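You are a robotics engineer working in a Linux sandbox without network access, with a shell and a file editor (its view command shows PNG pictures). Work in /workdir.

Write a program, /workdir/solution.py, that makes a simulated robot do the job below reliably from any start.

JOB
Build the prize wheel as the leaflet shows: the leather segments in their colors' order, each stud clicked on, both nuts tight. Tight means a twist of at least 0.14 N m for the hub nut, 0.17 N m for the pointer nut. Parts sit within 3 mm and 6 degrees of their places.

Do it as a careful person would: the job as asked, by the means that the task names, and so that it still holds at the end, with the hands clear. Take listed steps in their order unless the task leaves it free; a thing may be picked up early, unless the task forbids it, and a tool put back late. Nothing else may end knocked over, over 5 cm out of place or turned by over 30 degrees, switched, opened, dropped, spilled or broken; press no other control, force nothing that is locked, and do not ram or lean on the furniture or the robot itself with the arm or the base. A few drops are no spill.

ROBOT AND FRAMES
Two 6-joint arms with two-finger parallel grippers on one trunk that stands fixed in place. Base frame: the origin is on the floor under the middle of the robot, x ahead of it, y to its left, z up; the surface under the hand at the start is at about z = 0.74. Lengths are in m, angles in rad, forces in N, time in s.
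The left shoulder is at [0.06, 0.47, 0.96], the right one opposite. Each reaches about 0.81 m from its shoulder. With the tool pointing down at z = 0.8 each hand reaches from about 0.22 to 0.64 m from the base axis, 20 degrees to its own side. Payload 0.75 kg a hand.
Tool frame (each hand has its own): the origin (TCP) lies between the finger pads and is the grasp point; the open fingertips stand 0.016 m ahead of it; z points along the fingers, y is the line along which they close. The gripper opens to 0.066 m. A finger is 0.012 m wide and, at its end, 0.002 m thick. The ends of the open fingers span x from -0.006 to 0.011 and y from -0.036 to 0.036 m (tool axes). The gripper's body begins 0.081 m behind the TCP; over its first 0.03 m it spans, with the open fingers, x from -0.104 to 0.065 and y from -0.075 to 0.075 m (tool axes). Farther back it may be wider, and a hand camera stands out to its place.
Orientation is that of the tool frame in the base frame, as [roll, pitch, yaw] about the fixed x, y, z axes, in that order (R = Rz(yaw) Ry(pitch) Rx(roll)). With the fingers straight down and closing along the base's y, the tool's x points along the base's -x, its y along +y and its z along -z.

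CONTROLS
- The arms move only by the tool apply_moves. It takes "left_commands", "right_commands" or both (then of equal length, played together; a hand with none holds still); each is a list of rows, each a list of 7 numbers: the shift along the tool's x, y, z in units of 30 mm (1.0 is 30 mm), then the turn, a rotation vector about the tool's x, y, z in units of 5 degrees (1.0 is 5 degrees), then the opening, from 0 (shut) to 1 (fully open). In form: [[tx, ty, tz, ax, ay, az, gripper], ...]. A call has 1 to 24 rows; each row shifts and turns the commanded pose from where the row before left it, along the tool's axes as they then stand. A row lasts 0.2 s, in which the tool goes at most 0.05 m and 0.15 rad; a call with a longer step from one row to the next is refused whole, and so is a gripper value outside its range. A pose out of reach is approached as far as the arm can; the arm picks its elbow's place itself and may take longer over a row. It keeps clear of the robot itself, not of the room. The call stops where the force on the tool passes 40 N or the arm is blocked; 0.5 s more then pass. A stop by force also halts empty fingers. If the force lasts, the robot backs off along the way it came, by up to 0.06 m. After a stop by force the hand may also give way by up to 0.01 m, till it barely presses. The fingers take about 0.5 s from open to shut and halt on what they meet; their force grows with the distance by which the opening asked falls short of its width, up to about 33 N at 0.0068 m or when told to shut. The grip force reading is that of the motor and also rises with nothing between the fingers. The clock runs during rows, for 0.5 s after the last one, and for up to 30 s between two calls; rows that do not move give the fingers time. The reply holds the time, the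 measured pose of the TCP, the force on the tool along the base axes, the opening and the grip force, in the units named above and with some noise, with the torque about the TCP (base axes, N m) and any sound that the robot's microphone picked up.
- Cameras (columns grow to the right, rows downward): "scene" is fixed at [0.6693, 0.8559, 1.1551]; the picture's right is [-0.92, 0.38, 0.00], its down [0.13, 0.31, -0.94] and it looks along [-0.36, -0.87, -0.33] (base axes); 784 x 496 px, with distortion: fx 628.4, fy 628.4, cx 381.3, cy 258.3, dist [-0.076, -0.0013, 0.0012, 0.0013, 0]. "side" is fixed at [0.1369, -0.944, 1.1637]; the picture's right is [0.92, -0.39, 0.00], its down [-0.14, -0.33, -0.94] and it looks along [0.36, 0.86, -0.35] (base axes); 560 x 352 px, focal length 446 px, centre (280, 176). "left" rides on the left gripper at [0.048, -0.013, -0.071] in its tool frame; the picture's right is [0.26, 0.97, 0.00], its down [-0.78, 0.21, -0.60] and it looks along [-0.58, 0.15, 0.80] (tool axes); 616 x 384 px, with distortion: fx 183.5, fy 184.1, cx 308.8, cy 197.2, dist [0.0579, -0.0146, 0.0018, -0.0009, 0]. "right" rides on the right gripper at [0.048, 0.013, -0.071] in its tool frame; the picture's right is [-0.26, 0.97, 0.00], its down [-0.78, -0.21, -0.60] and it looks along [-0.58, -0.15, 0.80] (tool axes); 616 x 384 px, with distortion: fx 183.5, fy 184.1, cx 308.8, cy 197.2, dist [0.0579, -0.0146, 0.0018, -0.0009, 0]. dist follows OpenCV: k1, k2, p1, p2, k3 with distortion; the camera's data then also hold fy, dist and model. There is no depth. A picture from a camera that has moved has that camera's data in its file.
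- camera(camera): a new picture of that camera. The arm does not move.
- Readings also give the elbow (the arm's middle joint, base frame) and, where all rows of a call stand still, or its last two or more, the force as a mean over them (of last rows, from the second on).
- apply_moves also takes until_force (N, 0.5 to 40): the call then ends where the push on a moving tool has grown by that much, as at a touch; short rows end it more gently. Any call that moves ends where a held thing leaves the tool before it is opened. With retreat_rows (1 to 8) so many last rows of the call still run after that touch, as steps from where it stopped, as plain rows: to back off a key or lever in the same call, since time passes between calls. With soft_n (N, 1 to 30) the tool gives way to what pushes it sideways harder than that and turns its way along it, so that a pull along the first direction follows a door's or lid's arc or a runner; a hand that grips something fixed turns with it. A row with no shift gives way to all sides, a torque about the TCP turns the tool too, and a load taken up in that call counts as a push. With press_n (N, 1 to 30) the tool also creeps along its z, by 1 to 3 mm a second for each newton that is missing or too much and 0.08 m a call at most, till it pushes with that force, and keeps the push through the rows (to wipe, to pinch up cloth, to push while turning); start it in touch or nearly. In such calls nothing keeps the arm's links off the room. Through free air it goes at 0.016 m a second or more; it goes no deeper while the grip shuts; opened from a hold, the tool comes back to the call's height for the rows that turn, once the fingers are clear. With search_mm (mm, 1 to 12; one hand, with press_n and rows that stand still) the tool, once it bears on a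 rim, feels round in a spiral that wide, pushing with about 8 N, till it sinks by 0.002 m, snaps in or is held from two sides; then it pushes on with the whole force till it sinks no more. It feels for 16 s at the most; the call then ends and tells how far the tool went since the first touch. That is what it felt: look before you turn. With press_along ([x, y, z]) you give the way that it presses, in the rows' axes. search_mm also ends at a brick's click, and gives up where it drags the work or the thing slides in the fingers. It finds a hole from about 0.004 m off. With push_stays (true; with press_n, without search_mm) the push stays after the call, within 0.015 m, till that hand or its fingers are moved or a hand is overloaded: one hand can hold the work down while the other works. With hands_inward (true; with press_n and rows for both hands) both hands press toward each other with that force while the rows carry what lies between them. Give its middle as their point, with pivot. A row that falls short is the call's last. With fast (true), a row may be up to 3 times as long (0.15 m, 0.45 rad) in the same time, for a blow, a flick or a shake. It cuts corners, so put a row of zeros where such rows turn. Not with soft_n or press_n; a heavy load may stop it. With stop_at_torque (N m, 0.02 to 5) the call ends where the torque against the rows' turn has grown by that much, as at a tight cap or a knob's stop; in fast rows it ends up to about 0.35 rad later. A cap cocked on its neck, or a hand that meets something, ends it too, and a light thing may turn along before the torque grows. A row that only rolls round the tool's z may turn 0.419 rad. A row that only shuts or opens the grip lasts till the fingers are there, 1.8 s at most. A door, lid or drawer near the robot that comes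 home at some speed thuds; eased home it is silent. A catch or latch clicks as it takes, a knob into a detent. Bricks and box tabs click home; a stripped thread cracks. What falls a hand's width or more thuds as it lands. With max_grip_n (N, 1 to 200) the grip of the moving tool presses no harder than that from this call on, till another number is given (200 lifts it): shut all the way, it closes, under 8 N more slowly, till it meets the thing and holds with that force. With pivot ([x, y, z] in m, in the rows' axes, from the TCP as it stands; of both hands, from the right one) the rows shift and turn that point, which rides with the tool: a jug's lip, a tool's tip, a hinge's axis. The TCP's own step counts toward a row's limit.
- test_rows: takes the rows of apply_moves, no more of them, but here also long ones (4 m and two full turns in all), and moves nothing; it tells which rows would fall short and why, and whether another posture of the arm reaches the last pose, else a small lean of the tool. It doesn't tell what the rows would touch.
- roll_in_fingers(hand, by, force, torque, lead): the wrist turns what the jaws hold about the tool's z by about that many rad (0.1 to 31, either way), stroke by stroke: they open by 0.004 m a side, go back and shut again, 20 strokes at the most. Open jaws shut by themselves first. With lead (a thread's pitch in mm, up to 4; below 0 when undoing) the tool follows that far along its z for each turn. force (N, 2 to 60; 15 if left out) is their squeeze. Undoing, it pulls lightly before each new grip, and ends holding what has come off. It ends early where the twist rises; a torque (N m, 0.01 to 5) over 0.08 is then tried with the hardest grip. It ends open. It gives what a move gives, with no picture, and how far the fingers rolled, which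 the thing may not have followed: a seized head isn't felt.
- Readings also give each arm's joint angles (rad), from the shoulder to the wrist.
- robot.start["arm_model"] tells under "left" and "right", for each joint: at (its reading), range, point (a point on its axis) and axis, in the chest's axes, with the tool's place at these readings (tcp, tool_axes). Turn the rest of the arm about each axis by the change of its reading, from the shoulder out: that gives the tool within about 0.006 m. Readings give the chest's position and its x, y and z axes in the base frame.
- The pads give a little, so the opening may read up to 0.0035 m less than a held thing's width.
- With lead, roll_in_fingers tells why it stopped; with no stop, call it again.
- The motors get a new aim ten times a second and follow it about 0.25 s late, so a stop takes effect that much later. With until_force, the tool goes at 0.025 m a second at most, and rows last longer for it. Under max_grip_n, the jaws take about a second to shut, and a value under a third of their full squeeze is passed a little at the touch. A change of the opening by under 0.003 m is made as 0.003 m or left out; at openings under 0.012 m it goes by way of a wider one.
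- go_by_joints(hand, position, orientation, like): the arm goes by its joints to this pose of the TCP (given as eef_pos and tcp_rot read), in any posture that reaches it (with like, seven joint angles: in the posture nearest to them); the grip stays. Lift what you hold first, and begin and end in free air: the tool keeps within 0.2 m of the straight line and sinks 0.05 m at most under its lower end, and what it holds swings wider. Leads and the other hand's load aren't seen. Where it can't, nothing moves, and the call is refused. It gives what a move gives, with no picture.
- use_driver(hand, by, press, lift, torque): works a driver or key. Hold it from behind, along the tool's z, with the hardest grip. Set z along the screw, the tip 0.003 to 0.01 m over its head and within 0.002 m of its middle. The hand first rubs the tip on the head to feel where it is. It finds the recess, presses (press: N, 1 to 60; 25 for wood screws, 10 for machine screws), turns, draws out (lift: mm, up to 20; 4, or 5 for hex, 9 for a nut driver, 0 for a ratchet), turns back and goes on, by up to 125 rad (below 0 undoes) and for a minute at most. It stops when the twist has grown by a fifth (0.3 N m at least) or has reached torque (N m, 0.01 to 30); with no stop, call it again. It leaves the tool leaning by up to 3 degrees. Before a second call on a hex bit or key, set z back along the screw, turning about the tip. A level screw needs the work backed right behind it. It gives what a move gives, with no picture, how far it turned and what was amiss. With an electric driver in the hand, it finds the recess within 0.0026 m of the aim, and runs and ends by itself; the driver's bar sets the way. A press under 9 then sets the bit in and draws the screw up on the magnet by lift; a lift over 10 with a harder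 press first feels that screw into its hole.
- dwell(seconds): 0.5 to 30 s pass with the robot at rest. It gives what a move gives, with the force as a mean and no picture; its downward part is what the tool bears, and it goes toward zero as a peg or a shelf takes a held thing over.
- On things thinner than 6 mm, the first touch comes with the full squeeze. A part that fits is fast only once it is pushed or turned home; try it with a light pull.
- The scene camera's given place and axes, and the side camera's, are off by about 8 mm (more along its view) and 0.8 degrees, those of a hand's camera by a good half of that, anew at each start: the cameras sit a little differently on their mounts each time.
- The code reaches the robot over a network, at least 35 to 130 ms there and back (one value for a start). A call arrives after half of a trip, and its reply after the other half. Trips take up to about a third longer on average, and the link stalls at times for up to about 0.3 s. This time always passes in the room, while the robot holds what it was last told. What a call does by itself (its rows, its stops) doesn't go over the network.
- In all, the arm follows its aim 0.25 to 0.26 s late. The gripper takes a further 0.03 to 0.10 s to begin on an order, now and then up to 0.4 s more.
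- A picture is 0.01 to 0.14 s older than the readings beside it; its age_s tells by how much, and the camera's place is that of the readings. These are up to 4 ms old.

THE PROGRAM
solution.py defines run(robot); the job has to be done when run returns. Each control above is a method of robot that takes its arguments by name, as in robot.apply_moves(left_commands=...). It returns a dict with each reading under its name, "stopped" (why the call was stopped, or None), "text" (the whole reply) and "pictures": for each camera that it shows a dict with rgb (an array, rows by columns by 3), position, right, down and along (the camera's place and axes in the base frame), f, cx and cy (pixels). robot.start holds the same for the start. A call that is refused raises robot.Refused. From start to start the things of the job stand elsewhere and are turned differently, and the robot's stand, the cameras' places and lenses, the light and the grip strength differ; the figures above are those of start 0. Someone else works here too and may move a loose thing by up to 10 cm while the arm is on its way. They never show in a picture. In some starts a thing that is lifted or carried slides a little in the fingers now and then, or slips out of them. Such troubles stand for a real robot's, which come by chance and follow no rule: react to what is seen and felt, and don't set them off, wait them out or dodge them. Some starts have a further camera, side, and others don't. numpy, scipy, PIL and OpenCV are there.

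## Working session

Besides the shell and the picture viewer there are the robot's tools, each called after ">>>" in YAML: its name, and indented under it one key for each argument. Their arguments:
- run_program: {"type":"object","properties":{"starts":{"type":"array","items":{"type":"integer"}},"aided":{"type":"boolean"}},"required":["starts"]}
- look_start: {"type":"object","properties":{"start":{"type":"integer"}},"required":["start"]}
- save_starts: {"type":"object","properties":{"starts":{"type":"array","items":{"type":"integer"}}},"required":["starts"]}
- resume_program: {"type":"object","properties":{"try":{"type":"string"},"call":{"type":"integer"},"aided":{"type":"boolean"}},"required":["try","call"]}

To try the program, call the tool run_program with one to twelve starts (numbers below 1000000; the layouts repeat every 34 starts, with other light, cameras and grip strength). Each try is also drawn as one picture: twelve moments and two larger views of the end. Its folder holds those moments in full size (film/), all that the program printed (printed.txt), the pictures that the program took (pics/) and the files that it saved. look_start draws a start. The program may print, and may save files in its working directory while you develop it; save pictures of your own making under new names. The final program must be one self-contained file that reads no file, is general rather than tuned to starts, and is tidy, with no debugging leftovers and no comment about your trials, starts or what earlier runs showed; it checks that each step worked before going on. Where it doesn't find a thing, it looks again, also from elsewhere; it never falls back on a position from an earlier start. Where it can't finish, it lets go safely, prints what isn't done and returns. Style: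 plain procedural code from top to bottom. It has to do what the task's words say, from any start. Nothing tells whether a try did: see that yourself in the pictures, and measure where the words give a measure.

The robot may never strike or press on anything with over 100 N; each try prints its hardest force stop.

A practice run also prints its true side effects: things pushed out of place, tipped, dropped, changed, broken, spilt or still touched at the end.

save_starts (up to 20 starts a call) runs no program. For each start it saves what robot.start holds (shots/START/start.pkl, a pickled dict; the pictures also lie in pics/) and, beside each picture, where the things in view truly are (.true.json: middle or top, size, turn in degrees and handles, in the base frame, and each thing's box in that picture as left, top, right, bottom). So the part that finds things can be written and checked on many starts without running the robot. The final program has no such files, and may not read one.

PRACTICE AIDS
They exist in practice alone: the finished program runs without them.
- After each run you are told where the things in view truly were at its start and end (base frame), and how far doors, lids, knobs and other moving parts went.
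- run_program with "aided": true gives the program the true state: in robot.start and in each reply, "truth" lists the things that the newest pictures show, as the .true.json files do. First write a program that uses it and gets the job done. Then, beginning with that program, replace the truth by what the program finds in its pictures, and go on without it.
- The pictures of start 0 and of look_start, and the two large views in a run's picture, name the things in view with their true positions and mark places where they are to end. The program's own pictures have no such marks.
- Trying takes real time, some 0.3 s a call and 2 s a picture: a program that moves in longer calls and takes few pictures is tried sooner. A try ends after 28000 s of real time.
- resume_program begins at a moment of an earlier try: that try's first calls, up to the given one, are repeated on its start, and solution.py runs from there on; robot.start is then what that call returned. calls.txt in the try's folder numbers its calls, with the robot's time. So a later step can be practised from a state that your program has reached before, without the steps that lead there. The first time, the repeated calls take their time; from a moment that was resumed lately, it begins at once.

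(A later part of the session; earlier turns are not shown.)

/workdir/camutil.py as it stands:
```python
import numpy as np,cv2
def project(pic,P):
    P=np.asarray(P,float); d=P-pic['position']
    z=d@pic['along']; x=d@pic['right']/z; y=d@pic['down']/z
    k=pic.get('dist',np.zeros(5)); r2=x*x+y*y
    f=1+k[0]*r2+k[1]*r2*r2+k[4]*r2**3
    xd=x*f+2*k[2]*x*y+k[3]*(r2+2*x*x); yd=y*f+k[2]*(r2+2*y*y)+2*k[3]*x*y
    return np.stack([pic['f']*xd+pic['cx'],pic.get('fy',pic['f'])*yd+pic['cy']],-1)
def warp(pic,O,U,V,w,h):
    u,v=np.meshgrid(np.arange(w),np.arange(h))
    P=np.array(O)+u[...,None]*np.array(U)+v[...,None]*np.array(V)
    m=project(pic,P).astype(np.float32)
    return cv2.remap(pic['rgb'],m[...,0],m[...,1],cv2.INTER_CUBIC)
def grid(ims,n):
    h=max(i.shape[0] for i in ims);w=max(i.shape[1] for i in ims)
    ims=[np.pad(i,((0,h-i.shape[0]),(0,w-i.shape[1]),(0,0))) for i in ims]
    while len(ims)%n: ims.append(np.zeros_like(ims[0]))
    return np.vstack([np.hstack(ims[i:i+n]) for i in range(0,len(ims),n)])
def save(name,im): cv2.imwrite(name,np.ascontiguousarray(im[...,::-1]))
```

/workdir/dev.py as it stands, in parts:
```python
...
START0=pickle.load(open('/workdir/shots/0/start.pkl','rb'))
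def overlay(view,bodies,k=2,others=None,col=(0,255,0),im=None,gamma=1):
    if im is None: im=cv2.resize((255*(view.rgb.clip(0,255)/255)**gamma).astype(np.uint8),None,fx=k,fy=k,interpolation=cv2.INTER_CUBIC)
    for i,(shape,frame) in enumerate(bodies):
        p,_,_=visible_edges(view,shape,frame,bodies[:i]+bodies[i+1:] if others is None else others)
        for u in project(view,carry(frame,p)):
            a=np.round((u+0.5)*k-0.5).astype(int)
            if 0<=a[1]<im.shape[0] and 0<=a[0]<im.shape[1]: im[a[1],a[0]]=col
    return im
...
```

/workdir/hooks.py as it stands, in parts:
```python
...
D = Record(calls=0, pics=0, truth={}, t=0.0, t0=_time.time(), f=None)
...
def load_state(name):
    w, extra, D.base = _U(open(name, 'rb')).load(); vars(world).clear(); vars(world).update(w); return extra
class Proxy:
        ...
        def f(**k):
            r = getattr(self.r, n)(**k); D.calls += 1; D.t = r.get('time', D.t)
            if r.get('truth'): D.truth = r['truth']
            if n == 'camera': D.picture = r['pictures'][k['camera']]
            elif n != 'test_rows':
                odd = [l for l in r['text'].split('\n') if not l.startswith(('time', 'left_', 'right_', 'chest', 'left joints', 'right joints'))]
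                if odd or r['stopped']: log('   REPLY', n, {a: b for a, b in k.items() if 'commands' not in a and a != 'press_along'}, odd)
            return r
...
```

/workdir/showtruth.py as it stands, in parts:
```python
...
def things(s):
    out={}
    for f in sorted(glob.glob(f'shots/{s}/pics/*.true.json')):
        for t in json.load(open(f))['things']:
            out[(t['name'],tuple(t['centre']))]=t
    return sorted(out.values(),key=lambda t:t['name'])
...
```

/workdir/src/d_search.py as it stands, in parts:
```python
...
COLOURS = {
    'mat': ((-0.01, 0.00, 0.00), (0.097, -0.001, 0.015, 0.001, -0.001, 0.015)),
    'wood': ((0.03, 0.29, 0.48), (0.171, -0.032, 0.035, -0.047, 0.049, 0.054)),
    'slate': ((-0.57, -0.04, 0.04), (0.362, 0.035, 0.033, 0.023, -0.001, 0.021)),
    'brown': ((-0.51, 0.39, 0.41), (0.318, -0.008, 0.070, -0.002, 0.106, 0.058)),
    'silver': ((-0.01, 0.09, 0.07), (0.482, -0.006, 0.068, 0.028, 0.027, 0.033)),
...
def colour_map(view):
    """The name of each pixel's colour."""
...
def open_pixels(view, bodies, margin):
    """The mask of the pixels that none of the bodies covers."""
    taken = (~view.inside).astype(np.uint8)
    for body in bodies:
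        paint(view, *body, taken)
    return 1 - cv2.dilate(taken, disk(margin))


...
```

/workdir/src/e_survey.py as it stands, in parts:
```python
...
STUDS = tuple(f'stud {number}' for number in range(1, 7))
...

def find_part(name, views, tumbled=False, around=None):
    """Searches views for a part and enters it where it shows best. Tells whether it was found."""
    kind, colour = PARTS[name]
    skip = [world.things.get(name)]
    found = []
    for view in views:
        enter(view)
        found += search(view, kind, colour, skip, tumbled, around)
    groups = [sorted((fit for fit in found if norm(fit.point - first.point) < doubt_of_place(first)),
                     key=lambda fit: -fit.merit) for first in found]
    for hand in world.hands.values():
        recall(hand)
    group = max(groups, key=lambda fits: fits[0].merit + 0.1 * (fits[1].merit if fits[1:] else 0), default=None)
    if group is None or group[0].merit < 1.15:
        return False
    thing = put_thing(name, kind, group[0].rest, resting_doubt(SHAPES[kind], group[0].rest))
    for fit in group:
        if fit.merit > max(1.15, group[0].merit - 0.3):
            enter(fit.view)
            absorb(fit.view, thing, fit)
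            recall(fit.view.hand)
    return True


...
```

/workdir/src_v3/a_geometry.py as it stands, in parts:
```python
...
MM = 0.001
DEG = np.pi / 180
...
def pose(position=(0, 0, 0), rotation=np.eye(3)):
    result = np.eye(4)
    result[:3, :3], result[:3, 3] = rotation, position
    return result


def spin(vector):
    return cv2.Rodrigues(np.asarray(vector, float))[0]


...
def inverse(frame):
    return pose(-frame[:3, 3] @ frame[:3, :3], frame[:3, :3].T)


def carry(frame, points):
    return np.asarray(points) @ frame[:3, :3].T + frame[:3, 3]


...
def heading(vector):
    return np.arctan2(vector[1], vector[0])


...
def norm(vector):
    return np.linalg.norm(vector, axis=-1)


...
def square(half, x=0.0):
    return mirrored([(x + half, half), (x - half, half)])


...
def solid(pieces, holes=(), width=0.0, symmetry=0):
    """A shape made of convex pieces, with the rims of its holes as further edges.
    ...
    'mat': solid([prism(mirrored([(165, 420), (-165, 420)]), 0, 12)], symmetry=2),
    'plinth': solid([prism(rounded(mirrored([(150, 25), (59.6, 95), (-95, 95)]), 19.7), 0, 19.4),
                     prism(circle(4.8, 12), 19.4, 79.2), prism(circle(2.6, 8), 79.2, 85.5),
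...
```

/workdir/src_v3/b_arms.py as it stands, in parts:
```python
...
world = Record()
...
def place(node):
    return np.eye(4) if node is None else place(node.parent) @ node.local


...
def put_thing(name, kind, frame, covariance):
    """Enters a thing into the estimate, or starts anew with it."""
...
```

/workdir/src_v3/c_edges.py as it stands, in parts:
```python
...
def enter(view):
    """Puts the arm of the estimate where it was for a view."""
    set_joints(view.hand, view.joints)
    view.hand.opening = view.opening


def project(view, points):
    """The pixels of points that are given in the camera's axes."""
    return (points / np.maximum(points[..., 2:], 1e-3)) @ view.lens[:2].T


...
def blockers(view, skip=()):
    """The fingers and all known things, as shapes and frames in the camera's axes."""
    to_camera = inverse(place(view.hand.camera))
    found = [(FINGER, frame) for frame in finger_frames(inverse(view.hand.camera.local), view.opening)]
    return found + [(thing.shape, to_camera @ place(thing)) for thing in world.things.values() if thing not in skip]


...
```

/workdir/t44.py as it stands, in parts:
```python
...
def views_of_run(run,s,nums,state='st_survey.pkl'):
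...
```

```bash
cd /workdir && cat t56.py t55.py dev.py; cat t51.out | tail -30; pgrep -af python; cat t51.py; cat t44.py | head -40
```

```text
from t44 import *
def ortho(V,z,xs=(130,300),ys=(-300,300)):
    g=np.dstack(np.meshgrid(np.arange(xs[1],xs[0],-1),np.arange(ys[1],ys[0],-1),[0],indexing='ij'))*MM
    P=carry(place(world.things['mat']),g);P[...,2]=z
    best=np.zeros(g.shape[:2]);out=np.zeros((*g.shape[:2],3),np.uint8)
    for v in V:
        enter(v);C=place(v.hand.camera);seen=carry(inverse(C),P);px=project(v,seen).astype(np.float32)
        free=open_pixels(v,blockers(v,list(world.things.values())),7)
        w=cv2.remap(free,px,None,0)*(seen[...,2]>0.02)/norm(seen)**2
        im=cv2.remap(v.rgb,px,None,1).clip(0,255).astype(np.uint8);out[w>best]=im[w>best];best=np.maximum(best,w)
    for x in (165,200,250): out[xs[1]-x,::4]=(0,255,0)
    for y in (-200,0,200): out[::4,ys[1]-y]=(0,255,0)
    return out
if __name__=='__main__':
    ims=[]
    for run,s in [(d.split('/')[1][:3],int(d.split('start')[1])) for r in ('028','029') for d in sorted(glob.glob(f'runs/{r}*'))]:
        V=views_of_run(run,s,range(1,15),'st_survey.pkl' if os.path.exists(f'runs/{run}_start{s}/st_survey.pkl') else 'st_end.pkl')
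        if s==210: D.f=open('/dev/null','w');world.things.pop('mat');find_mat(V)
        im=ortho(V,TABLE);cv2.putText(im,'%d x%.3f'%(s,place(world.things['mat'])[0,3]),(2,160),0,0.6,(255,0,0),2);ims.append(im)
    save('v/a.png',grid(ims,3))
from t44 import *
# draw a candidate leaflet box over survey views
def draw(v,P,k=2):
    enter(v);im=cv2.resize(v.rgb.clip(0,255).astype(np.uint8),None,fx=k,fy=k,interpolation=cv2.INTER_CUBIC)
    C=inverse(place(v.hand.camera))@place(world.things['mat'])
    for i in range(len(P)):
        L=carry(C,np.linspace(P[i-1],P[i],200))
        for u in project(v,L[L[:,2]>0.02]):
            cv2.circle(im,tuple(((u+0.5)*k).astype(int).clip(-9999,9999).tolist()),1,(0,255,0),-1)
    return im
x0,w,h,l=map(float,sys.argv[1:5])
P=np.array([(x0,-w,0),(x0,w,0),(x0+l*h,w,h),(x0+l*h,-w,h)])
ims=[]
for run,s in (('028',206),('029',256)):
    V=views_of_run(run,s,range(1,15),'st_survey.pkl')
    ims+=[draw(V[i],P,1.3) for i in (2,3,10)]
save('v/a.png',grid(ims,3))
import os,glob,pickle,sys
os.environ['OMP_NUM_THREADS']='1';os.environ['OPENBLAS_NUM_THREADS']='1'
exec(compile(''.join(open(f).read() for f in sorted(glob.glob('/workdir/src/*.py'))+['/workdir/hooks.py']),'core','exec'))
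cv2.setNumThreads(1)
from camutil import grid,save
np.set_printoptions(precision=3,suppress=True,linewidth=200)
START0=pickle.load(open('/workdir/shots/0/start.pkl','rb'))
def overlay(view,bodies,k=2,others=None,col=(0,255,0),im=None,gamma=1):
    if im is None: im=cv2.resize((255*(view.rgb.clip(0,255)/255)**gamma).astype(np.uint8),None,fx=k,fy=k,interpolation=cv2.INTER_CUBIC)
    for i,(shape,frame) in enumerate(bodies):
        p,_,_=visible_edges(view,shape,frame,bodies[:i]+bodies[i+1:] if others is None else others)
        for u in project(view,carry(frame,p)):
            a=np.round((u+0.5)*k-0.5).astype(int)
            if 0<=a[1]<im.shape[0] and 0<=a[0]<im.shape[1]: im[a[1],a[0]]=col
    return im
def logview(l):
    h=world.hands[l['cam']];h.opening=l['r'][l['cam']+'_grip_width'];return make_view(h,l['pic'])
def truth_err(T,quiet=False):
    out=[]
    for t in T:
        w=t['name'].split();n=w[0] if 'segment' in w else w[-1]
        c=[x for k,x in world.things.items() if k.split()[0]==n]
        if not c: out.append(n+':MISSING');continue
        th=min(c,key=lambda x:norm(carry(place(x),x.shape.middle)-t['centre']));F=place(th);e=(carry(F,th.shape.middle)-t['centre'])*1e3
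        out.append('%s(%.0f %.0f %.0f%s)'%(n,*e,' t%.0f/%d'%(lean(F)/DEG,t['tilt']) if t['tilt'] or lean(F)>2*DEG else ''))
    return ' '.join(out)
def scene(view,k=1,**kw):
    enter(view);b=blockers(view);return overlay(view,b,k,**kw)
RUNS25=[137,139,140,141,146,148,153,157,159,162,166,167]
def load25(s):
    D.robot=None
    views,low,close,studs,shift=load_state(f'/workdir/runs/025_start{s}/data.pkl')
    for v in views+low+[v for c in close for v in c[2]]: v.rgb=v.rgb.astype(np.float32)
    return views,low,close,studs,shift
def crop_at(v,point,k=3,half=24,bodies=(),gamma=0.8):
    enter(v);C=inverse(place(v.hand.camera));u=project(v,carry(C,point)).round().astype(int)
    im=overlay(v,[(s,C@F) for s,F in bodies],k,others=blockers(v,[t for t in world.things.values() if t.kind=='stud']),gamma=gamma)
    im=np.pad(im,((half*k,half*k),(half*k,half*k),(0,0)))
    if not (0<=u[0]<616 and 0<=u[1]<384): return np.zeros((2*half*k,2*half*k,3),np.uint8)
    return im[u[1]*k:(u[1]+2*half)*k,u[0]*k:(u[0]+2*half)*k].copy()
028 204 28s missing []
   plinth(-4 1 -0) bush(-6 2 -0) disc(-6 3 -0) red(-3 1 -0) cream(-3 -1 -0) blue(-3 0 0) yellow(1 1 -4 t12/13) black(-2 -0 0) green(-3 -0 0) cover(-5 2 -0) post(-6 1 -0) arrow(-5 2 -0) stud(-7 2 1) stud(-7 3 1) stud(-8 2 1) stud(-8 0 1)
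028 205 27s missing []
   plinth(6 -1 0) bush(5 1 -0) disc(6 2 0) red(8 -2 -0) cream(8 -3 -0) blue(7 -2 -0) yellow(8 -3 -0) black(9 -2 -0) green(7 -2 0) cover(7 1 -0) post(5 1 -0) arrow(7 1 -0) stud(5 3 1) stud(5 1 1 t0/90) stud(3 2 1) stud(6 -1 1)
028 206 28s missing []
   plinth(2 -3 0) bush(3 -1 -0) disc(4 -2 -0) red(1 -5 -0) cream(-0 -3 0) blue(1 -5 -0) yellow(1 -5 -0) black(0 -6 -0) green(1 -3 -0) cover(3 -2 -0) post(3 -2 -0) arrow(4 -3 -0) stud(2 -3 1) stud(2 -1 1) stud(2 -3 1) stud(2 -0 1)
028 207 28s missing []
   plinth(-2 -2 0) bush(-1 -0 -0) disc(1 -0 -0) red(-2 -3 -0) cream(-4 -3 -0) blue(-3 -3 -0) yellow(5 -9 -6 t6/15) black(-3 -4 0) green(-3 -3 -0) cover(-1 -1 -0) post(-2 -0 -0) arrow(-0 -2 -0) stud(-1 1 1) stud(-2 0 1 t0/89) stud(-1 1 1) stud(-1 1 1)
028 208 28s missing []
   plinth(3 -1 0) bush(3 1 -0) disc(3 2 -0) red(5 -1 -0) cream(4 -2 -0) blue(4 -2 -0) yellow(4 -3 -0) black(5 -3 -0) green(4 -2 -0) cover(4 0 -0) post(3 1 -0) arrow(4 1 -0) stud(2 2 1) stud(3 1 1) stud(3 3 1) stud(2 -1 1 t0/90)
028 209 28s missing []
   plinth(3 -1 0) bush(3 0 -0) disc(4 1 -0) red(4 -2 -0) cream(4 -2 0) blue(4 -1 0) yellow(4 -3 -0) black(3 -2 -0) green(4 -2 0) cover(4 0 -0) post(3 -0 0) arrow(5 -0 -0) stud(3 2 1) stud(2 1 1) stud(3 0 1) stud(2 2 1 t0/88)
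028 210 26s missing []
   plinth(4 4 0) bush(3 6 -0) disc(3 7 -0) red(7 4 -0) cream(6 2 -0) blue(6 3 0) yellow(8 3 -0) black(7 2 0) green(5 2 0) cover(4 5 -0) post(4 5 -0) arrow(4 6 -0) stud(1 5 1) stud(0 8 1 t0/89) stud(2 6 1) stud(3 5 1)
028 211 27s missing []
   plinth(2 -2 -0) bush(4 -0 -0) disc(5 -0 -0) red(3 -3 -0) cream(1 -3 -0) blue(2 -3 0) yellow(3 -4 -0) black(2 -4 -0) green(2 -2 0) cover(4 -1 -0) post(3 0 -0) arrow(4 -1 -0) stud(4 1 1 t0/90) stud(3 0 1) stud(3 1 1) stud(3 2 1)
028 212 28s missing []
   plinth(-1 -0 -0) bush(-1 1 -0) disc(1 1 0) red(-1 -2 -0) cream(-2 -1 0) blue(-1 -2 0) yellow(-1 -2 -0) black(-2 -3 -0) green(-2 -1 0) cover(-0 1 -0) post(-1 1 -0) arrow(-0 0 -0) stud(-2 2 1) stud(0 2 1) stud(-2 2 1) stud(0 0 1)
028 213 27s missing []
   plinth(2 -6 0) bush(3 -5 -0) disc(6 -5 0) red(2 -8 -0) cream(-1 -6 0) blue(1 -7 -0) yellow(0 -8 -0) black(0 -8 -0) green(1 -6 0) cover(4 -5 -0) post(3 -5 -0) arrow(4 -6 -0) stud(5 -2 1) stud(4 -3 1) stud(4 -4 1) stud(2 -4 1)
028 214 30s missing []
   plinth(6 4 -0) bush(3 7 -0) disc(2 8 -0) red(9 5 -0) cream(9 3 -0) blue(8 4 -0) yellow(10 4 -0) black(10 3 0) green(8 3 -0) cover(5 6 -0) post(4 5 -0) arrow(5 7 -0) stud(1 3 1 t0/90) stud(5 3 1) stud(2 5 1) stud(2 6 1)
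028 215 31s missing []
   plinth(-3 2 0) bush(-4 4 -0) disc(-3 4 -0) red(-2 1 0) cream(-3 1 -0) blue(-2 1 0) yellow(0 3 -3 t11/12) black(-2 1 0) green(-3 1 -0) cover(-3 3 -0) post(-4 3 -0) arrow(-3 3 -0) stud(-6 4 1) stud(-4 6 1) stud(-5 4 1) stud(-4 3 1 t0/90)
029 247 26s missing []
   plinth(3 -7 0) bush(5 -5 -0) disc(7 -5 -0) red(3 -9 -0) cream(-1 -8 0) blue(2 -8 -0) yellow(1 -10 -0) black(1 -10 -0) green(1 -8 0) cover(5 -6 -0) post(4 -5 -0) arrow(5 -7 -0) stud(6 -3 1) stud(5 -4 1) stud(5 -5 1) stud(4 -5 1)
029 251 28s missing []
   plinth(4 1 0) bush(3 3 -0) disc(4 4 -0) red(5 1 -0) cream(5 0 -0) blue(5 1 0) yellow(6 0 -0) black(6 0 0) green(4 1 0) cover(4 2 -0) post(4 2 -0) arrow(4 2 -0) stud(3 4 1) stud(4 3 1) stud(4 1 1) stud(3 2 1)
from t44 import *
import time,dev
from multiprocessing import Pool
def one(a):
    run,s=a;t0=time.time()
    V=views_of_run(run,s,range(1,15),'snap014.pkl');dev.D.f=open('/dev/null','w')
    T={}
    for v in V:
        for t in v.truth: T[t['name'],tuple(np.round(t['centre'],2))]=t
    for h in world.hands.values(): h.reply=None
    dev.recall=lambda h:None
    study(V)
    save_state(f'/tmp/study_{run}_{s}.pkl')
    return '%s %s %.0fs missing %s\n   %s'%(run,s,time.time()-t0,[n for n in PARTS if n not in world.things],truth_err(list(T.values())))
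if __name__=='__main__':
    jobs=[(d.split('/')[1][:3],int(d.split('start')[1])) for r in sys.argv[1:] for d in sorted(glob.glob(f'runs/{r}*'))]
    for r in Pool(2).imap(one,jobs): print(r,flush=True)
from dev import *
D.robot=None
PAL=np.array([(90,110,160),(200,170,120),(50,60,70),(120,70,30),(200,200,200),(255,130,0),(255,0,0),(0,200,0),(0,0,0),(255,255,0),(0,0,255),(255,240,200)],np.uint8)
def views_of_run(run,s,nums,state='st_survey.pkl'):
    pics=[]
    for n in nums:
        hn,pic,T=load_state(f'/workdir/runs/{run}_start{s}/snap{n:03d}.pkl');pics.append((hn,pic,world.hands[hn].opening,T))
    if state: load_state(f'/workdir/runs/{run}_start{s}/{state}')
    out=[]
    for hn,pic,o,T in pics:
        world.hands[hn].opening=o;v=make_view(world.hands[hn],pic);v.truth=T;out.append(v)
    return out
if __name__=='__main__':
    ims=[]
    for s in (209,212):
        V=views_of_run('028',s,range(1,15),'st_end.pkl')
        for v in (V[10],V[11]):
            ims+=[v.rgb.clip(0,255).astype(np.uint8),PAL[colour_map(v)]]
        print(s,[(t['name'],t['centre']) for t in V[11].truth if 'yellow' in t['name']])
    save('v/a.png',grid(ims,2))
```

View /workdir/start0/pics/000_side.png

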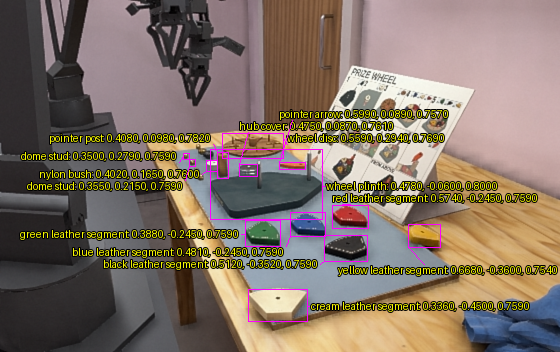

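View /workdir/start0/pics/000_scene.png

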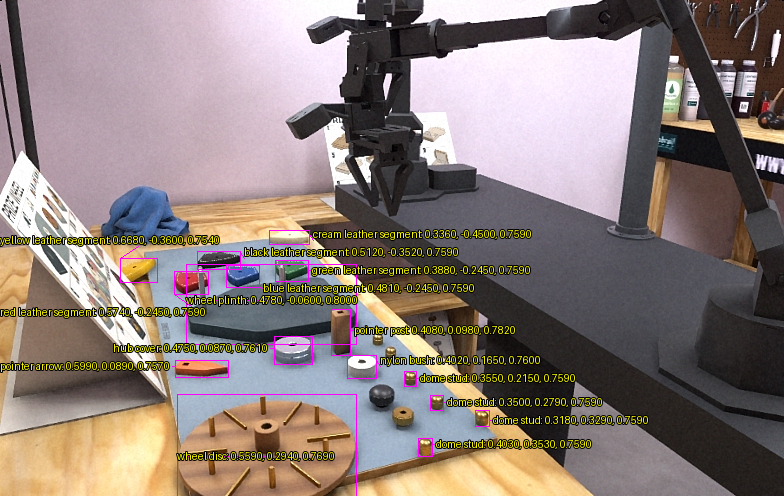

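```bash
cd /workdir && cat > t57.py <<'EOF'
from dev import *
P=START0['pictures']
def ray(c,u):
    p=P[c];K=np.array([[p['f'],0,p['cx']],[0,p.get('fy',p['f']),p['cy']],[0,0,1]])
    x=cv2.undistortPoints(np.float32([[u]]),K,np.array(p.get('dist',[0]*5),float))[0,0]
    d=x[0]*np.array(p['right'])+x[1]*np.array(p['down'])+np.array(p['along']);return np.array(p['position']),d/norm(d)
def tri(*R):
    A=sum(np.eye(3)-np.outer(d,d) for o,d in R);b=sum((np.eye(3)-np.outer(d,d))@o for o,d in R);x=np.linalg.solve(A,b)
    return x,[norm(np.cross(x-o,d)) for o,d in R]
def plane(r,z): return r[0]+r[1]*(z-r[0][2])/r[1][2]
print(list(P))
print(tri(ray('side',(474,93)),ray('scene',(22,150))))
print(plane(ray('scene',(167,400)),0.74),plane(ray('side',(405,222)),0.74))
o,d=ray('side',(352,65));print([o+d*t for t in (1.2,1.3,1.35,1.4)])
EOF
python3 t57.py; cat t51.out | tail -12; python3 t56.py
```

```text
['scene', 'right', 'left', 'side']
(array([ 0.831, -0.277,  1.   ]), [np.float64(0.005391267144449626), np.float64(0.005391267144449661)])
[0.66  0.147 0.74 ] [ 0.706 -0.267  0.74 ]
[array([0.763, 0.07 , 1.024]), array([0.815, 0.155, 1.012]), array([0.841, 0.197, 1.006]), array([0.868, 0.239, 1.001])]
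028 212 28s missing []
   plinth(-1 -0 -0) bush(-1 1 -0) disc(1 1 0) red(-1 -2 -0) cream(-2 -1 0) blue(-1 -2 0) yellow(-1 -2 -0) black(-2 -3 -0) green(-2 -1 0) cover(-0 1 -0) post(-1 1 -0) arrow(-0 0 -0) stud(-2 2 1) stud(0 2 1) stud(-2 2 1) stud(0 0 1)
028 213 27s missing []
   plinth(2 -6 0) bush(3 -5 -0) disc(6 -5 0) red(2 -8 -0) cream(-1 -6 0) blue(1 -7 -0) yellow(0 -8 -0) black(0 -8 -0) green(1 -6 0) cover(4 -5 -0) post(3 -5 -0) arrow(4 -6 -0) stud(5 -2 1) stud(4 -3 1) stud(4 -4 1) stud(2 -4 1)
028 214 30s missing []
   plinth(6 4 -0) bush(3 7 -0) disc(2 8 -0) red(9 5 -0) cream(9 3 -0) blue(8 4 -0) yellow(10 4 -0) black(10 3 0) green(8 3 -0) cover(5 6 -0) post(4 5 -0) arrow(5 7 -0) stud(1 3 1 t0/90) stud(5 3 1) stud(2 5 1) stud(2 6 1)
028 215 31s missing []
   plinth(-3 2 0) bush(-4 4 -0) disc(-3 4 -0) red(-2 1 0) cream(-3 1 -0) blue(-2 1 0) yellow(0 3 -3 t11/12) black(-2 1 0) green(-3 1 -0) cover(-3 3 -0) post(-4 3 -0) arrow(-3 3 -0) stud(-6 4 1) stud(-4 6 1) stud(-5 4 1) stud(-4 3 1 t0/90)
029 247 26s missing []
   plinth(3 -7 0) bush(5 -5 -0) disc(7 -5 -0) red(3 -9 -0) cream(-1 -8 0) blue(2 -8 -0) yellow(1 -10 -0) black(1 -10 -0) green(1 -8 0) cover(5 -6 -0) post(4 -5 -0) arrow(5 -7 -0) stud(6 -3 1) stud(5 -4 1) stud(5 -5 1) stud(4 -5 1)
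029 251 28s missing []
   plinth(4 1 0) bush(3 3 -0) disc(4 4 -0) red(5 1 -0) cream(5 0 -0) blue(5 1 0) yellow(6 0 -0) black(6 0 0) green(4 1 0) cover(4 2 -0) post(4 2 -0) arrow(4 2 -0) stud(3 4 1) stud(4 3 1) stud(4 1 1) stud(3 2 1)
```

```bash
cd /workdir && cat > t58.py <<'EOF'
from t44 import *
ims=[]
for run,s in (('028',206),('029',256),('028',212)):
    V=views_of_run(run,s,range(1,15),'st_survey.pkl')
    ims+=[V[i].rgb.clip(0,255).astype(np.uint8) for i in (2,3,9)]
save('v/b.png',grid(ims,3))
EOF
python3 t58.py
```

```text
(no output)
```

View /workdir/v/b.png

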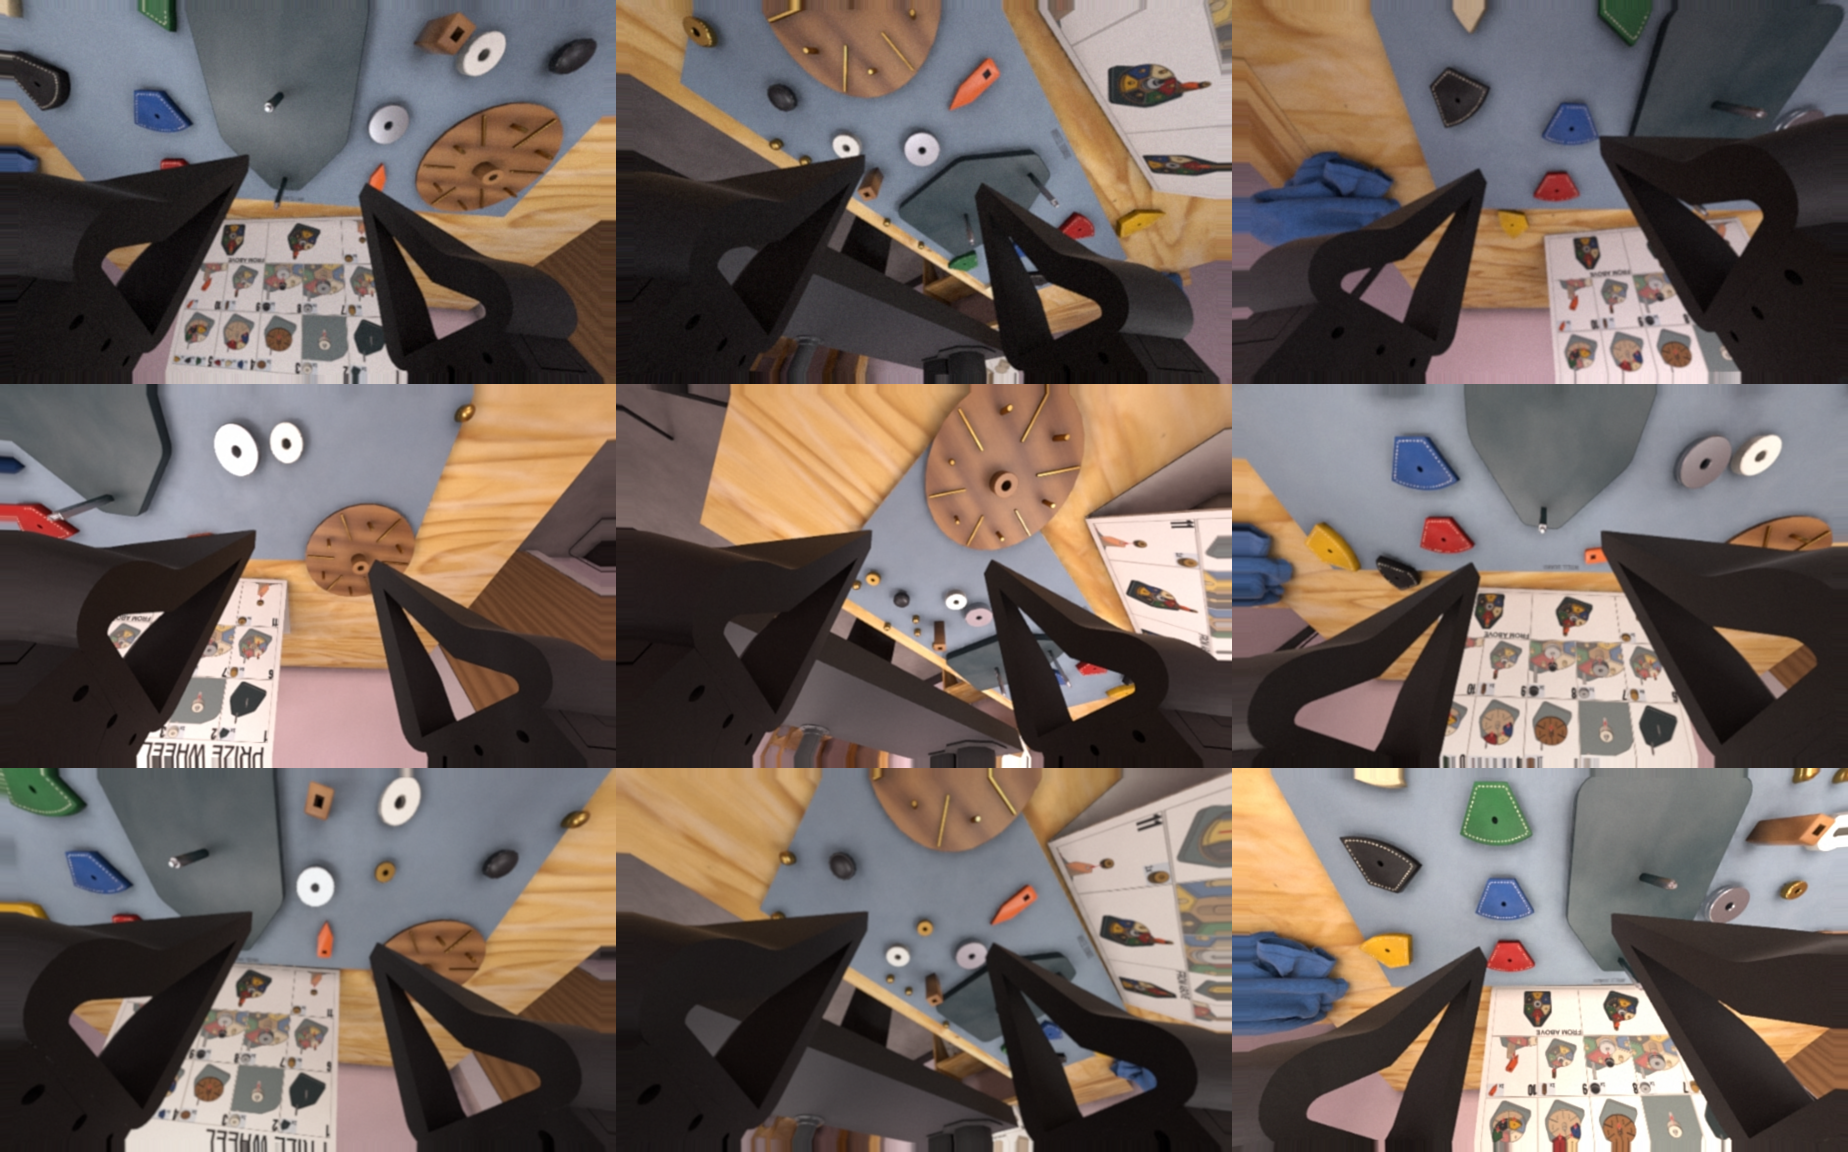

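```bash
cd /workdir && cp -r src src_v4 && python3 - <<'EOF'
import re
def sub(f,a,b,n=1):
    s=open(f).read(); assert s.count(a)>=1,(f,a); open(f,'w').write(s.replace(a,b) if n==0 else s.replace(a,b,n))
sub('src/a_geometry.py',"""    'plinth': solid(""","""    'leaflet': solid([[(x, y, z) for x, z in ((0, 0), (148, 257), (170, 0)) for y in (-210, 210)]], symmetry=1),
    'plinth': solid(""")
sub('src/e_survey.py',"""def find_part(name""",'''def find_leaflet(views):
    """Enters the leaflet, behind the mat, where its rim shows as paper and the table round it does not."""
    rim = [(4, y, 7) for y in range(-200, 201, 20)] + [(0.577 * z, y, z) for z in range(10, 100, 10) for y in (-203, 203)]
    table = [(-8, y, 0) for y in range(-200, 201, 20)] + [(x, y, 0) for x in range(0, 27, 3) for y in (-222, 222)]
    frames = place(world.things['mat']) @ [pose([x * MM, y * MM, 0], spin(yaw * DEG * Z)) for x in range(165, 300, 6)
                                           for y in range(-120, 121, 8) for yaw in range(-16, 17, 2)]
    points = np.einsum('fij,pj->fpi', frames[:, :3, :3], np.array(rim + table) * MM) + frames[:, None, :3, 3]
    votes, weights = np.zeros((2, *points.shape[:2]))
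    for view in views:
        enter(view)
        paper = np.isin(colour_map(view), [list(COLOURS).index(name) for name in ('silver', 'cream', 'black')])
        seen = carry(inverse(place(view.hand.camera)), points)
        pixels = project(view, seen).astype(np.float32)
        weight = cv2.remap(open_pixels(view, blockers(view), 5), pixels, None, cv2.INTER_NEAREST) * (seen[..., 2] > 0.02)
        weights += weight / norm(seen) ** 2
        votes += weight / norm(seen) ** 2 * cv2.remap(2 * np.float32(paper) - 1, pixels, None, cv2.INTER_LINEAR)
    merits = votes / (weights + 1) @ np.repeat([1, -1], len(rim))
    leaflet = put_thing('leaflet', 'leaflet', frames[merits.argmax()],
                        np.diag(np.square([4 * MM, 6 * MM, 0.1 * MM, 1e-4, 1e-4, 0.02])))
    return merits.max() / len(rim) / 2


def find_part(name''')
EOF
cat > t59.py <<'EOF'
from t44 import *
import time,dev
from multiprocessing import Pool
def one(a):
    run,s=a
    V=views_of_run(run,s,range(1,15),'snap014.pkl');dev.D.f=open('/dev/null','w')
    ex=[(v.joints,v.opening) for v in V]
    load_state(f'/tmp/study_{run}_{s}.pkl')
    for v in V: v.hand=world.hands[v.hand.name]
    for n in STUDS+('pointer nut',): pass
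    t0=time.time();m=find_leaflet(V);L=world.things['leaflet'];rel=inverse(place(world.things['mat']))@place(L)
    out='%d merit %.2f %s yaw %.0f  %.1fs'%(s,m,rel[:2,3],heading(rel[:3,0])/DEG,time.time()-t0)
    ims=[]
    for i in (3,9):
        v=V[i];enter(v);ims.append(overlay(v,[(L.shape,inverse(place(v.hand.camera))@place(L))],1,others=blockers(v,[L])))
    return out,ims
if __name__=='__main__':
    jobs=[(f.split('_')[1],int(f.split('_')[2][:-4])) for f in sorted(glob.glob('/tmp/study_02[89]*'))]
    ims=[]
    for r,i in Pool(2).imap(one,jobs): print(r,flush=True);ims+=i
    save('v/a.png',grid(ims[:12],3));save('v/b.png',grid([cv2.resize(i,None,fx=0.6,fy=0.6,interpolation=cv2.INTER_AREA) for i in ims[12:]],5))
EOF
cat t51.out | tail -14; python3 t59.py
```

```text
029 247 26s missing []
   plinth(3 -7 0) bush(5 -5 -0) disc(7 -5 -0) red(3 -9 -0) cream(-1 -8 0) blue(2 -8 -0) yellow(1 -10 -0) black(1 -10 -0) green(1 -8 0) cover(5 -6 -0) post(4 -5 -0) arrow(5 -7 -0) stud(6 -3 1) stud(5 -4 1) stud(5 -5 1) stud(4 -5 1)
029 251 28s missing []
   plinth(4 1 0) bush(3 3 -0) disc(4 4 -0) red(5 1 -0) cream(5 0 -0) blue(5 1 0) yellow(6 0 -0) black(6 0 0) green(4 1 0) cover(4 2 -0) post(4 2 -0) arrow(4 2 -0) stud(3 4 1) stud(4 3 1) stud(4 1 1) stud(3 2 1)
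029 253 31s missing []
   plinth(3 -4 -0) bush(3 -2 -0) disc(5 -2 -0) red(3 -5 -0) cream(2 -4 -0) blue(2 -4 0) yellow(1 -6 -0) black(2 -4 0) green(2 -4 0) cover(4 -3 -0) post(6 -3 0) arrow(4 -3 -0) stud(2 -1 1) stud(2 -1 1) stud(4 2 1) stud(3 -1 1)
029 254 33s missing []
   plinth(1 -0 -0) bush(-1 1 -0) disc(-1 3 -0) red(3 -1 -0) cream(3 -2 -0) blue(3 -1 0) yellow(5 -1 -0) black(5 -1 -0) green(2 -2 0) cover(0 1 -0) post(-0 1 -0) arrow(1 2 -0) stud(-3 1 1) stud(-2 1 1) stud(-2 1 1) stud(0 -1 1)
029 256 29s missing []
   plinth(-3 -6 0) bush(-2 -6 -0) disc(-0 -7 0) red(-4 -8 -0) cream(-6 -7 -0) blue(-5 -7 0) yellow(-5 -9 -0) black(-7 -9 -1 t16/15) green(-5 -7 0) cover(-2 -6 -0) post(-2 -6 0) arrow(-2 -7 0) stud(-1 -6 1) stud(-2 -3 1) stud(-1 -5 1) stud(-2 -4 1)
029 257 30s missing []
   plinth(1 -2 -0) bush(1 -1 -0) disc(3 -1 0) red(1 -4 -0) cream(-2 -3 -0) blue(0 -3 0) yellow(-1 -4 -0) black(-0 -3 0) green(-1 -3 0) cover(2 -2 -0) post(1 -1 -0) arrow(2 -2 -0) stud(3 0 1 t0/89) stud(1 0 1) stud(1 -2 1) stud(0 0 1)
029 264 28s missing []
   plinth(-1 -1 0) bush(-1 -0 -0) disc(0 -1 -0) red(-1 -3 -0) cream(-2 -2 -0) blue(-1 -2 -0) yellow(3 -3 -6 t11/15) black(-1 -3 -0) green(-2 -2 -0) cover(-0 -1 -0) post(-1 0 -0) arrow(-0 -1 -0) stud(0 0 1 t0/90) stud(0 0 1 t0/90) stud(0 -2 1) stud(0 -1 1)
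204 merit 0.81 [ 0.183 -0.024] yaw 2  4.2s
205 merit 0.94 [ 0.195 -0.016] yaw 2  4.0s
206 merit 0.92 [ 0.219 -0.016] yaw 8  4.1s
207 merit 0.93 [ 0.219 -0.016] yaw -2  3.9s
208 merit 0.87 [ 0.189 -0.048] yaw -2  4.1s
209 merit 0.93 [ 0.183 -0.08 ] yaw 0  3.7s
210 merit 0.92 [ 0.195 -0.016] yaw -4  2.8s
211 merit 0.94 [ 0.207 -0.064] yaw 4  2.7s
212 merit 0.61 [ 0.177 -0.016] yaw -2  2.8s
213 merit 0.70 [0.177 0.   ] yaw 2  2.9s
214 merit 0.89 [0.195 0.04 ] yaw -4  2.9s
215 merit 0.83 [ 0.213 -0.048] yaw -8  2.9s
247 merit 0.71 [0.177 0.008] yaw 2  2.8s
251 merit 0.85 [0.189 0.016] yaw 2  2.9s
253 merit 0.91 [ 0.189 -0.088] yaw -0  2.9s
254 merit 0.85 [ 0.183 -0.04 ] yaw 2  2.8s
256 merit 0.94 [ 0.213 -0.008] yaw -2  2.8s
257 merit 0.87 [ 0.201 -0.072] yaw -6  2.8s
264 merit 0.92 [0.195 0.016] yaw 4  2.7s
```

View /workdir/v/b.png

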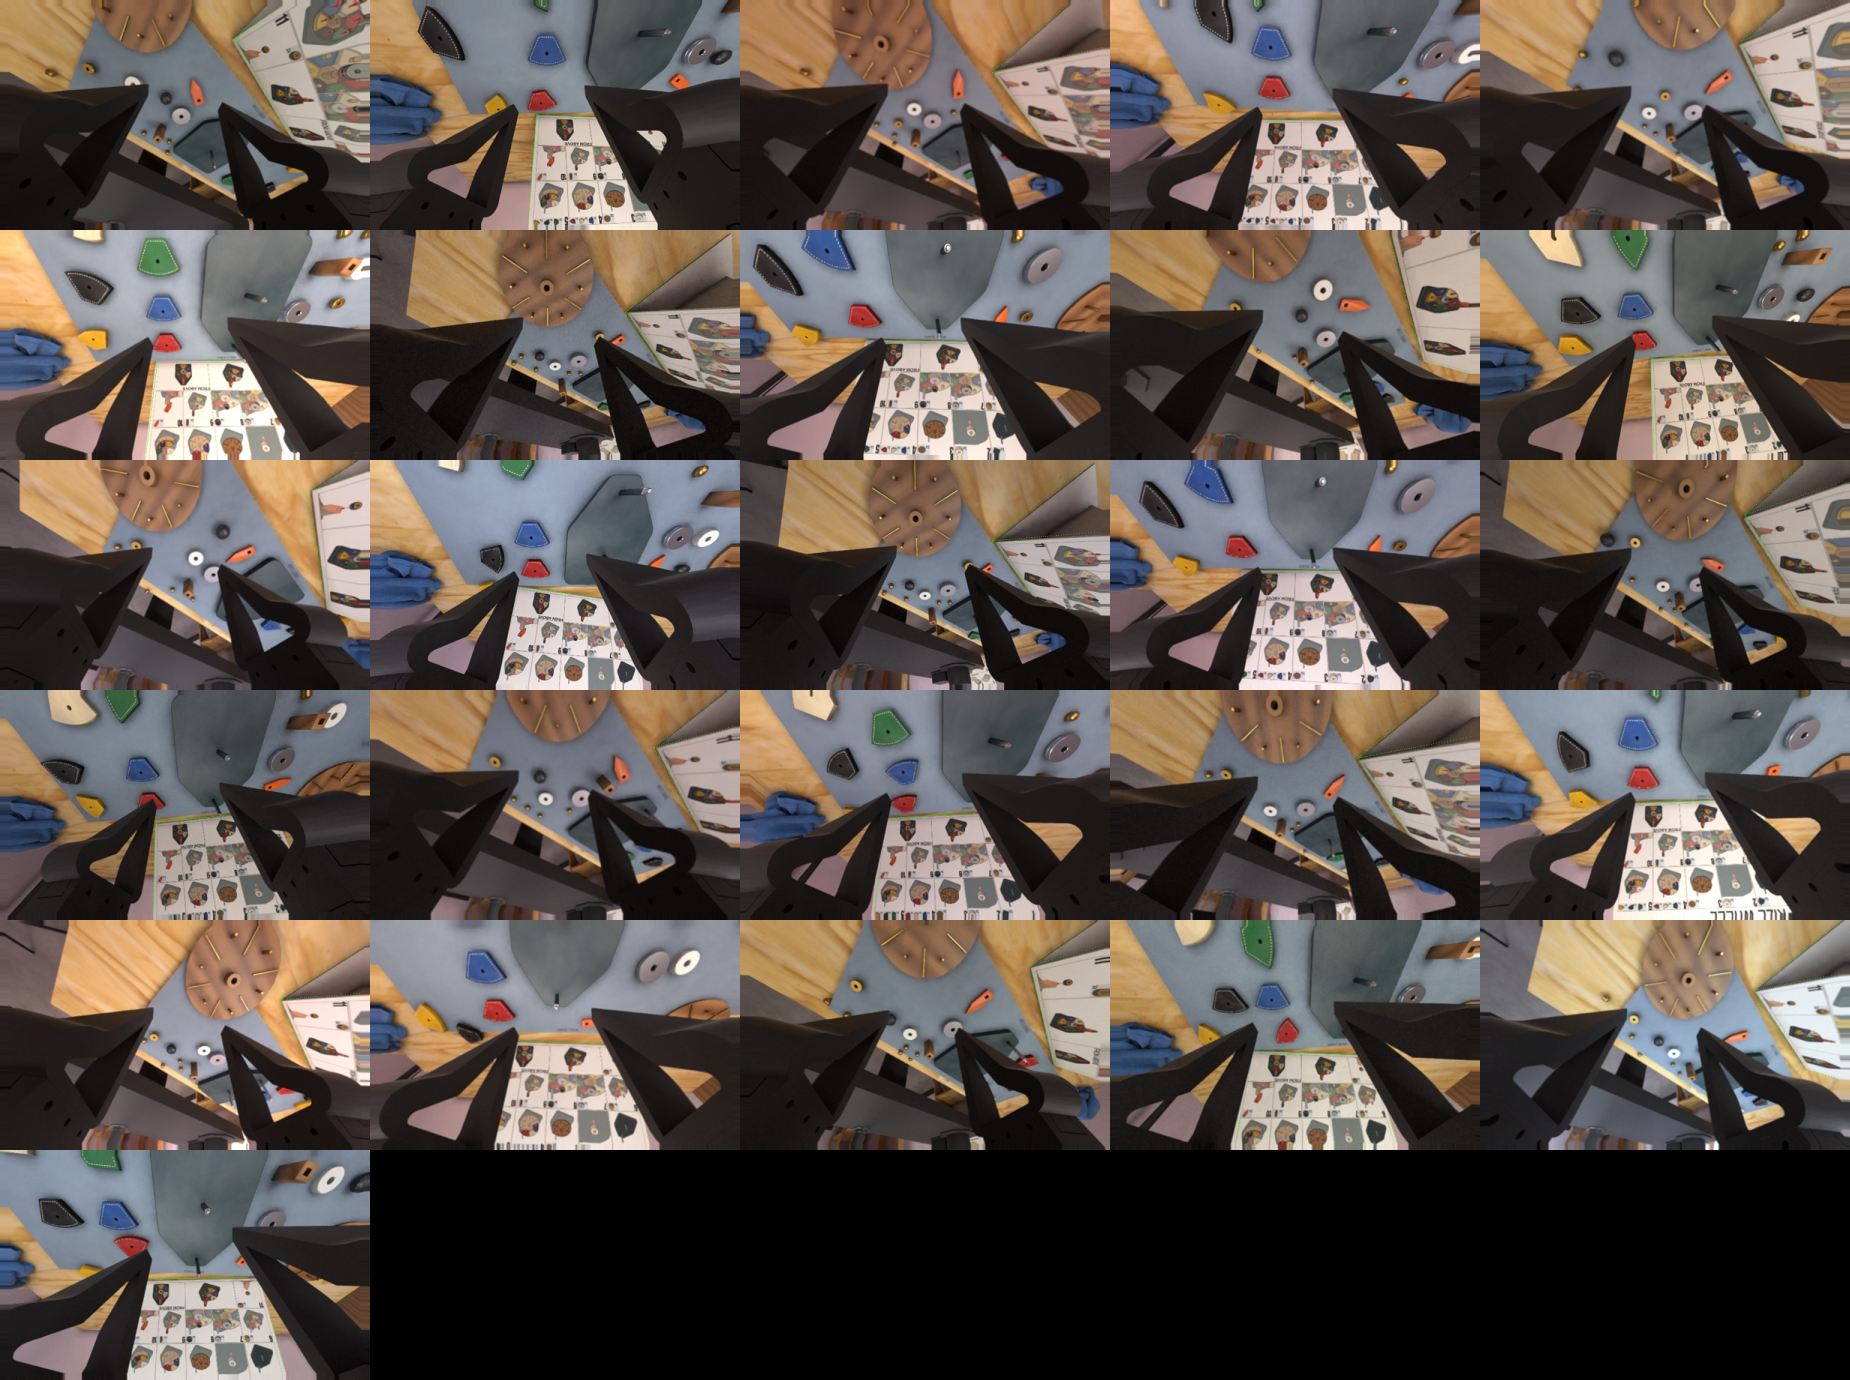

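```bash
cd /workdir && cat exp.py; ls runs | tail -30; grep -h "TROUBLE" runs/028*/log.txt runs/029*/log.txt | sed 's/^\[[0-9 ]*\]//' | sort | uniq -c | sort -rn
```

```text
def experiment(robot):
    begin_estimate(robot.start); begin_motion(robot)
    out = []
    for name, point, tilt in (('right', (0.45, -0.1, 0.9), 0), ('left', (0.47, 0.0, 0.9), 15)):
        hand = world.hands[name]
        goal = pose(point, tool_axes(outward(hand, point), tilt * DEG))
        travel(hand, goal)
        joints = joints_at(hand, goal)
        ways = np.where(joints_at(hand, raised(goal, -0.01)) - joints < -1e-3, -1, 1)
        step = ways * droop(hand, joints)[1] * [1, 0.5, 1, 1, 1, 1]
        for variant, shares in (('now', [1, 1, 0]), ('still', [1, 1, 0, 0, 0]), ('ramp', [1, 1, 0.99, 0.6, 0.3, 0.1, 0]), ('long', [2, 2, 1.99, 1.5, 1, 0.6, 0.3, 0.1, 0]),
                                ('far', [3, 3, 0])):
            for k in range(8):
                follow(hand, [joints - s * step for s in shares], learn=0)
                r = hand.reply
                a = (r[name + '_eef_pos'], r[name + '_tcp_rot'], r[name + '_joint angles'])
                r = robot.dwell(seconds=0.5)
                b = (r[name + '_eef_pos'], r[name + '_tcp_rot'], r[name + '_joint angles'])
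                if k % 2:
                    creep(hand, -0.009 * Z); r = hand.reply
                    c = (r[name + '_eef_pos'], r[name + '_tcp_rot'], r[name + '_joint angles'])
                else: c = None
                out.append((name, variant, a, b, c))
    pickle.dump(out, open('out.pkl', 'wb'))
025_start153
025_start157
025_start159
025_start162
025_start166
025_start167
026_start6
027_start6
028_start204
028_start205
028_start206
028_start207
028_start208
028_start209
028_start210
028_start211
028_start212
028_start213
028_start214
028_start215
029_start247
029_start251
029_start253
029_start254
029_start256
029_start257
029_start264
029_start269
030_start251
030_start253
      6  TROUBLE the pointer nut is not to be found
      5  TROUBLE the yellow is out of reach
      5  TROUBLE the arrow is out of reach
      4  TROUBLE the bush is not to be found
      3  TROUBLE the yellow is not where it was
      3  TROUBLE the stud 5 cannot be set upright
      2  TROUBLE the pointer nut is not where it was
      2  TROUBLE the fingers missed the stud 6
      2  TROUBLE the cover does not find its pin
      2  TROUBLE something is in the way of the left hand
      1  TROUBLE the yellow cannot be gripped as planned
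      1  TROUBLE the stud 6 was not heard to click
      1  TROUBLE the stud 5 is not to be found
      1  TROUBLE the stud 4 was not heard to click
      1  TROUBLE the stud 4 does not find its pin
      1  TROUBLE the stud 3 does not find its pin
      1  TROUBLE the stud 2 was not heard to click
      1  TROUBLE the stud 2 cannot be gripped as planned
      1  TROUBLE the right arm was stopped: stopped in row 2 (right hand): the held thing left the tool; the commanded pose is now the measured one
      1  TROUBLE the right arm was stopped: stopped in row 2 (right hand): the force on the tool passed its limit at 40 N (the readings are from after the stop); the commanded pose is now the measured one
      1  TROUBLE the right arm was stopped: stopped in row 19 (right hand): the held thing left the tool; the commanded pose is now the measured one
      1  TROUBLE the right arm was stopped: stopped in row 15 (right hand): the held thing left the tool; the commanded pose is now the measured one
      1  TROUBLE the left arm was stopped: stopped in row 5 (left hand): the held thing left the tool; the commanded pose is now the measured one
      1  TROUBLE the left arm was stopped: stopped in row 1 (left hand): the force on the tool passed its limit at 40 N (the readings are from after the stop); the commanded pose is now the measured one
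      1  TROUBLE the fingers missed the stud 5
      1  TROUBLE the fingers missed the bush
      1  TROUBLE the cover is not where it was
      1  TROUBLE the cover has slid in the fingers
      1  TROUBLE the bush cannot be gripped as planned
```

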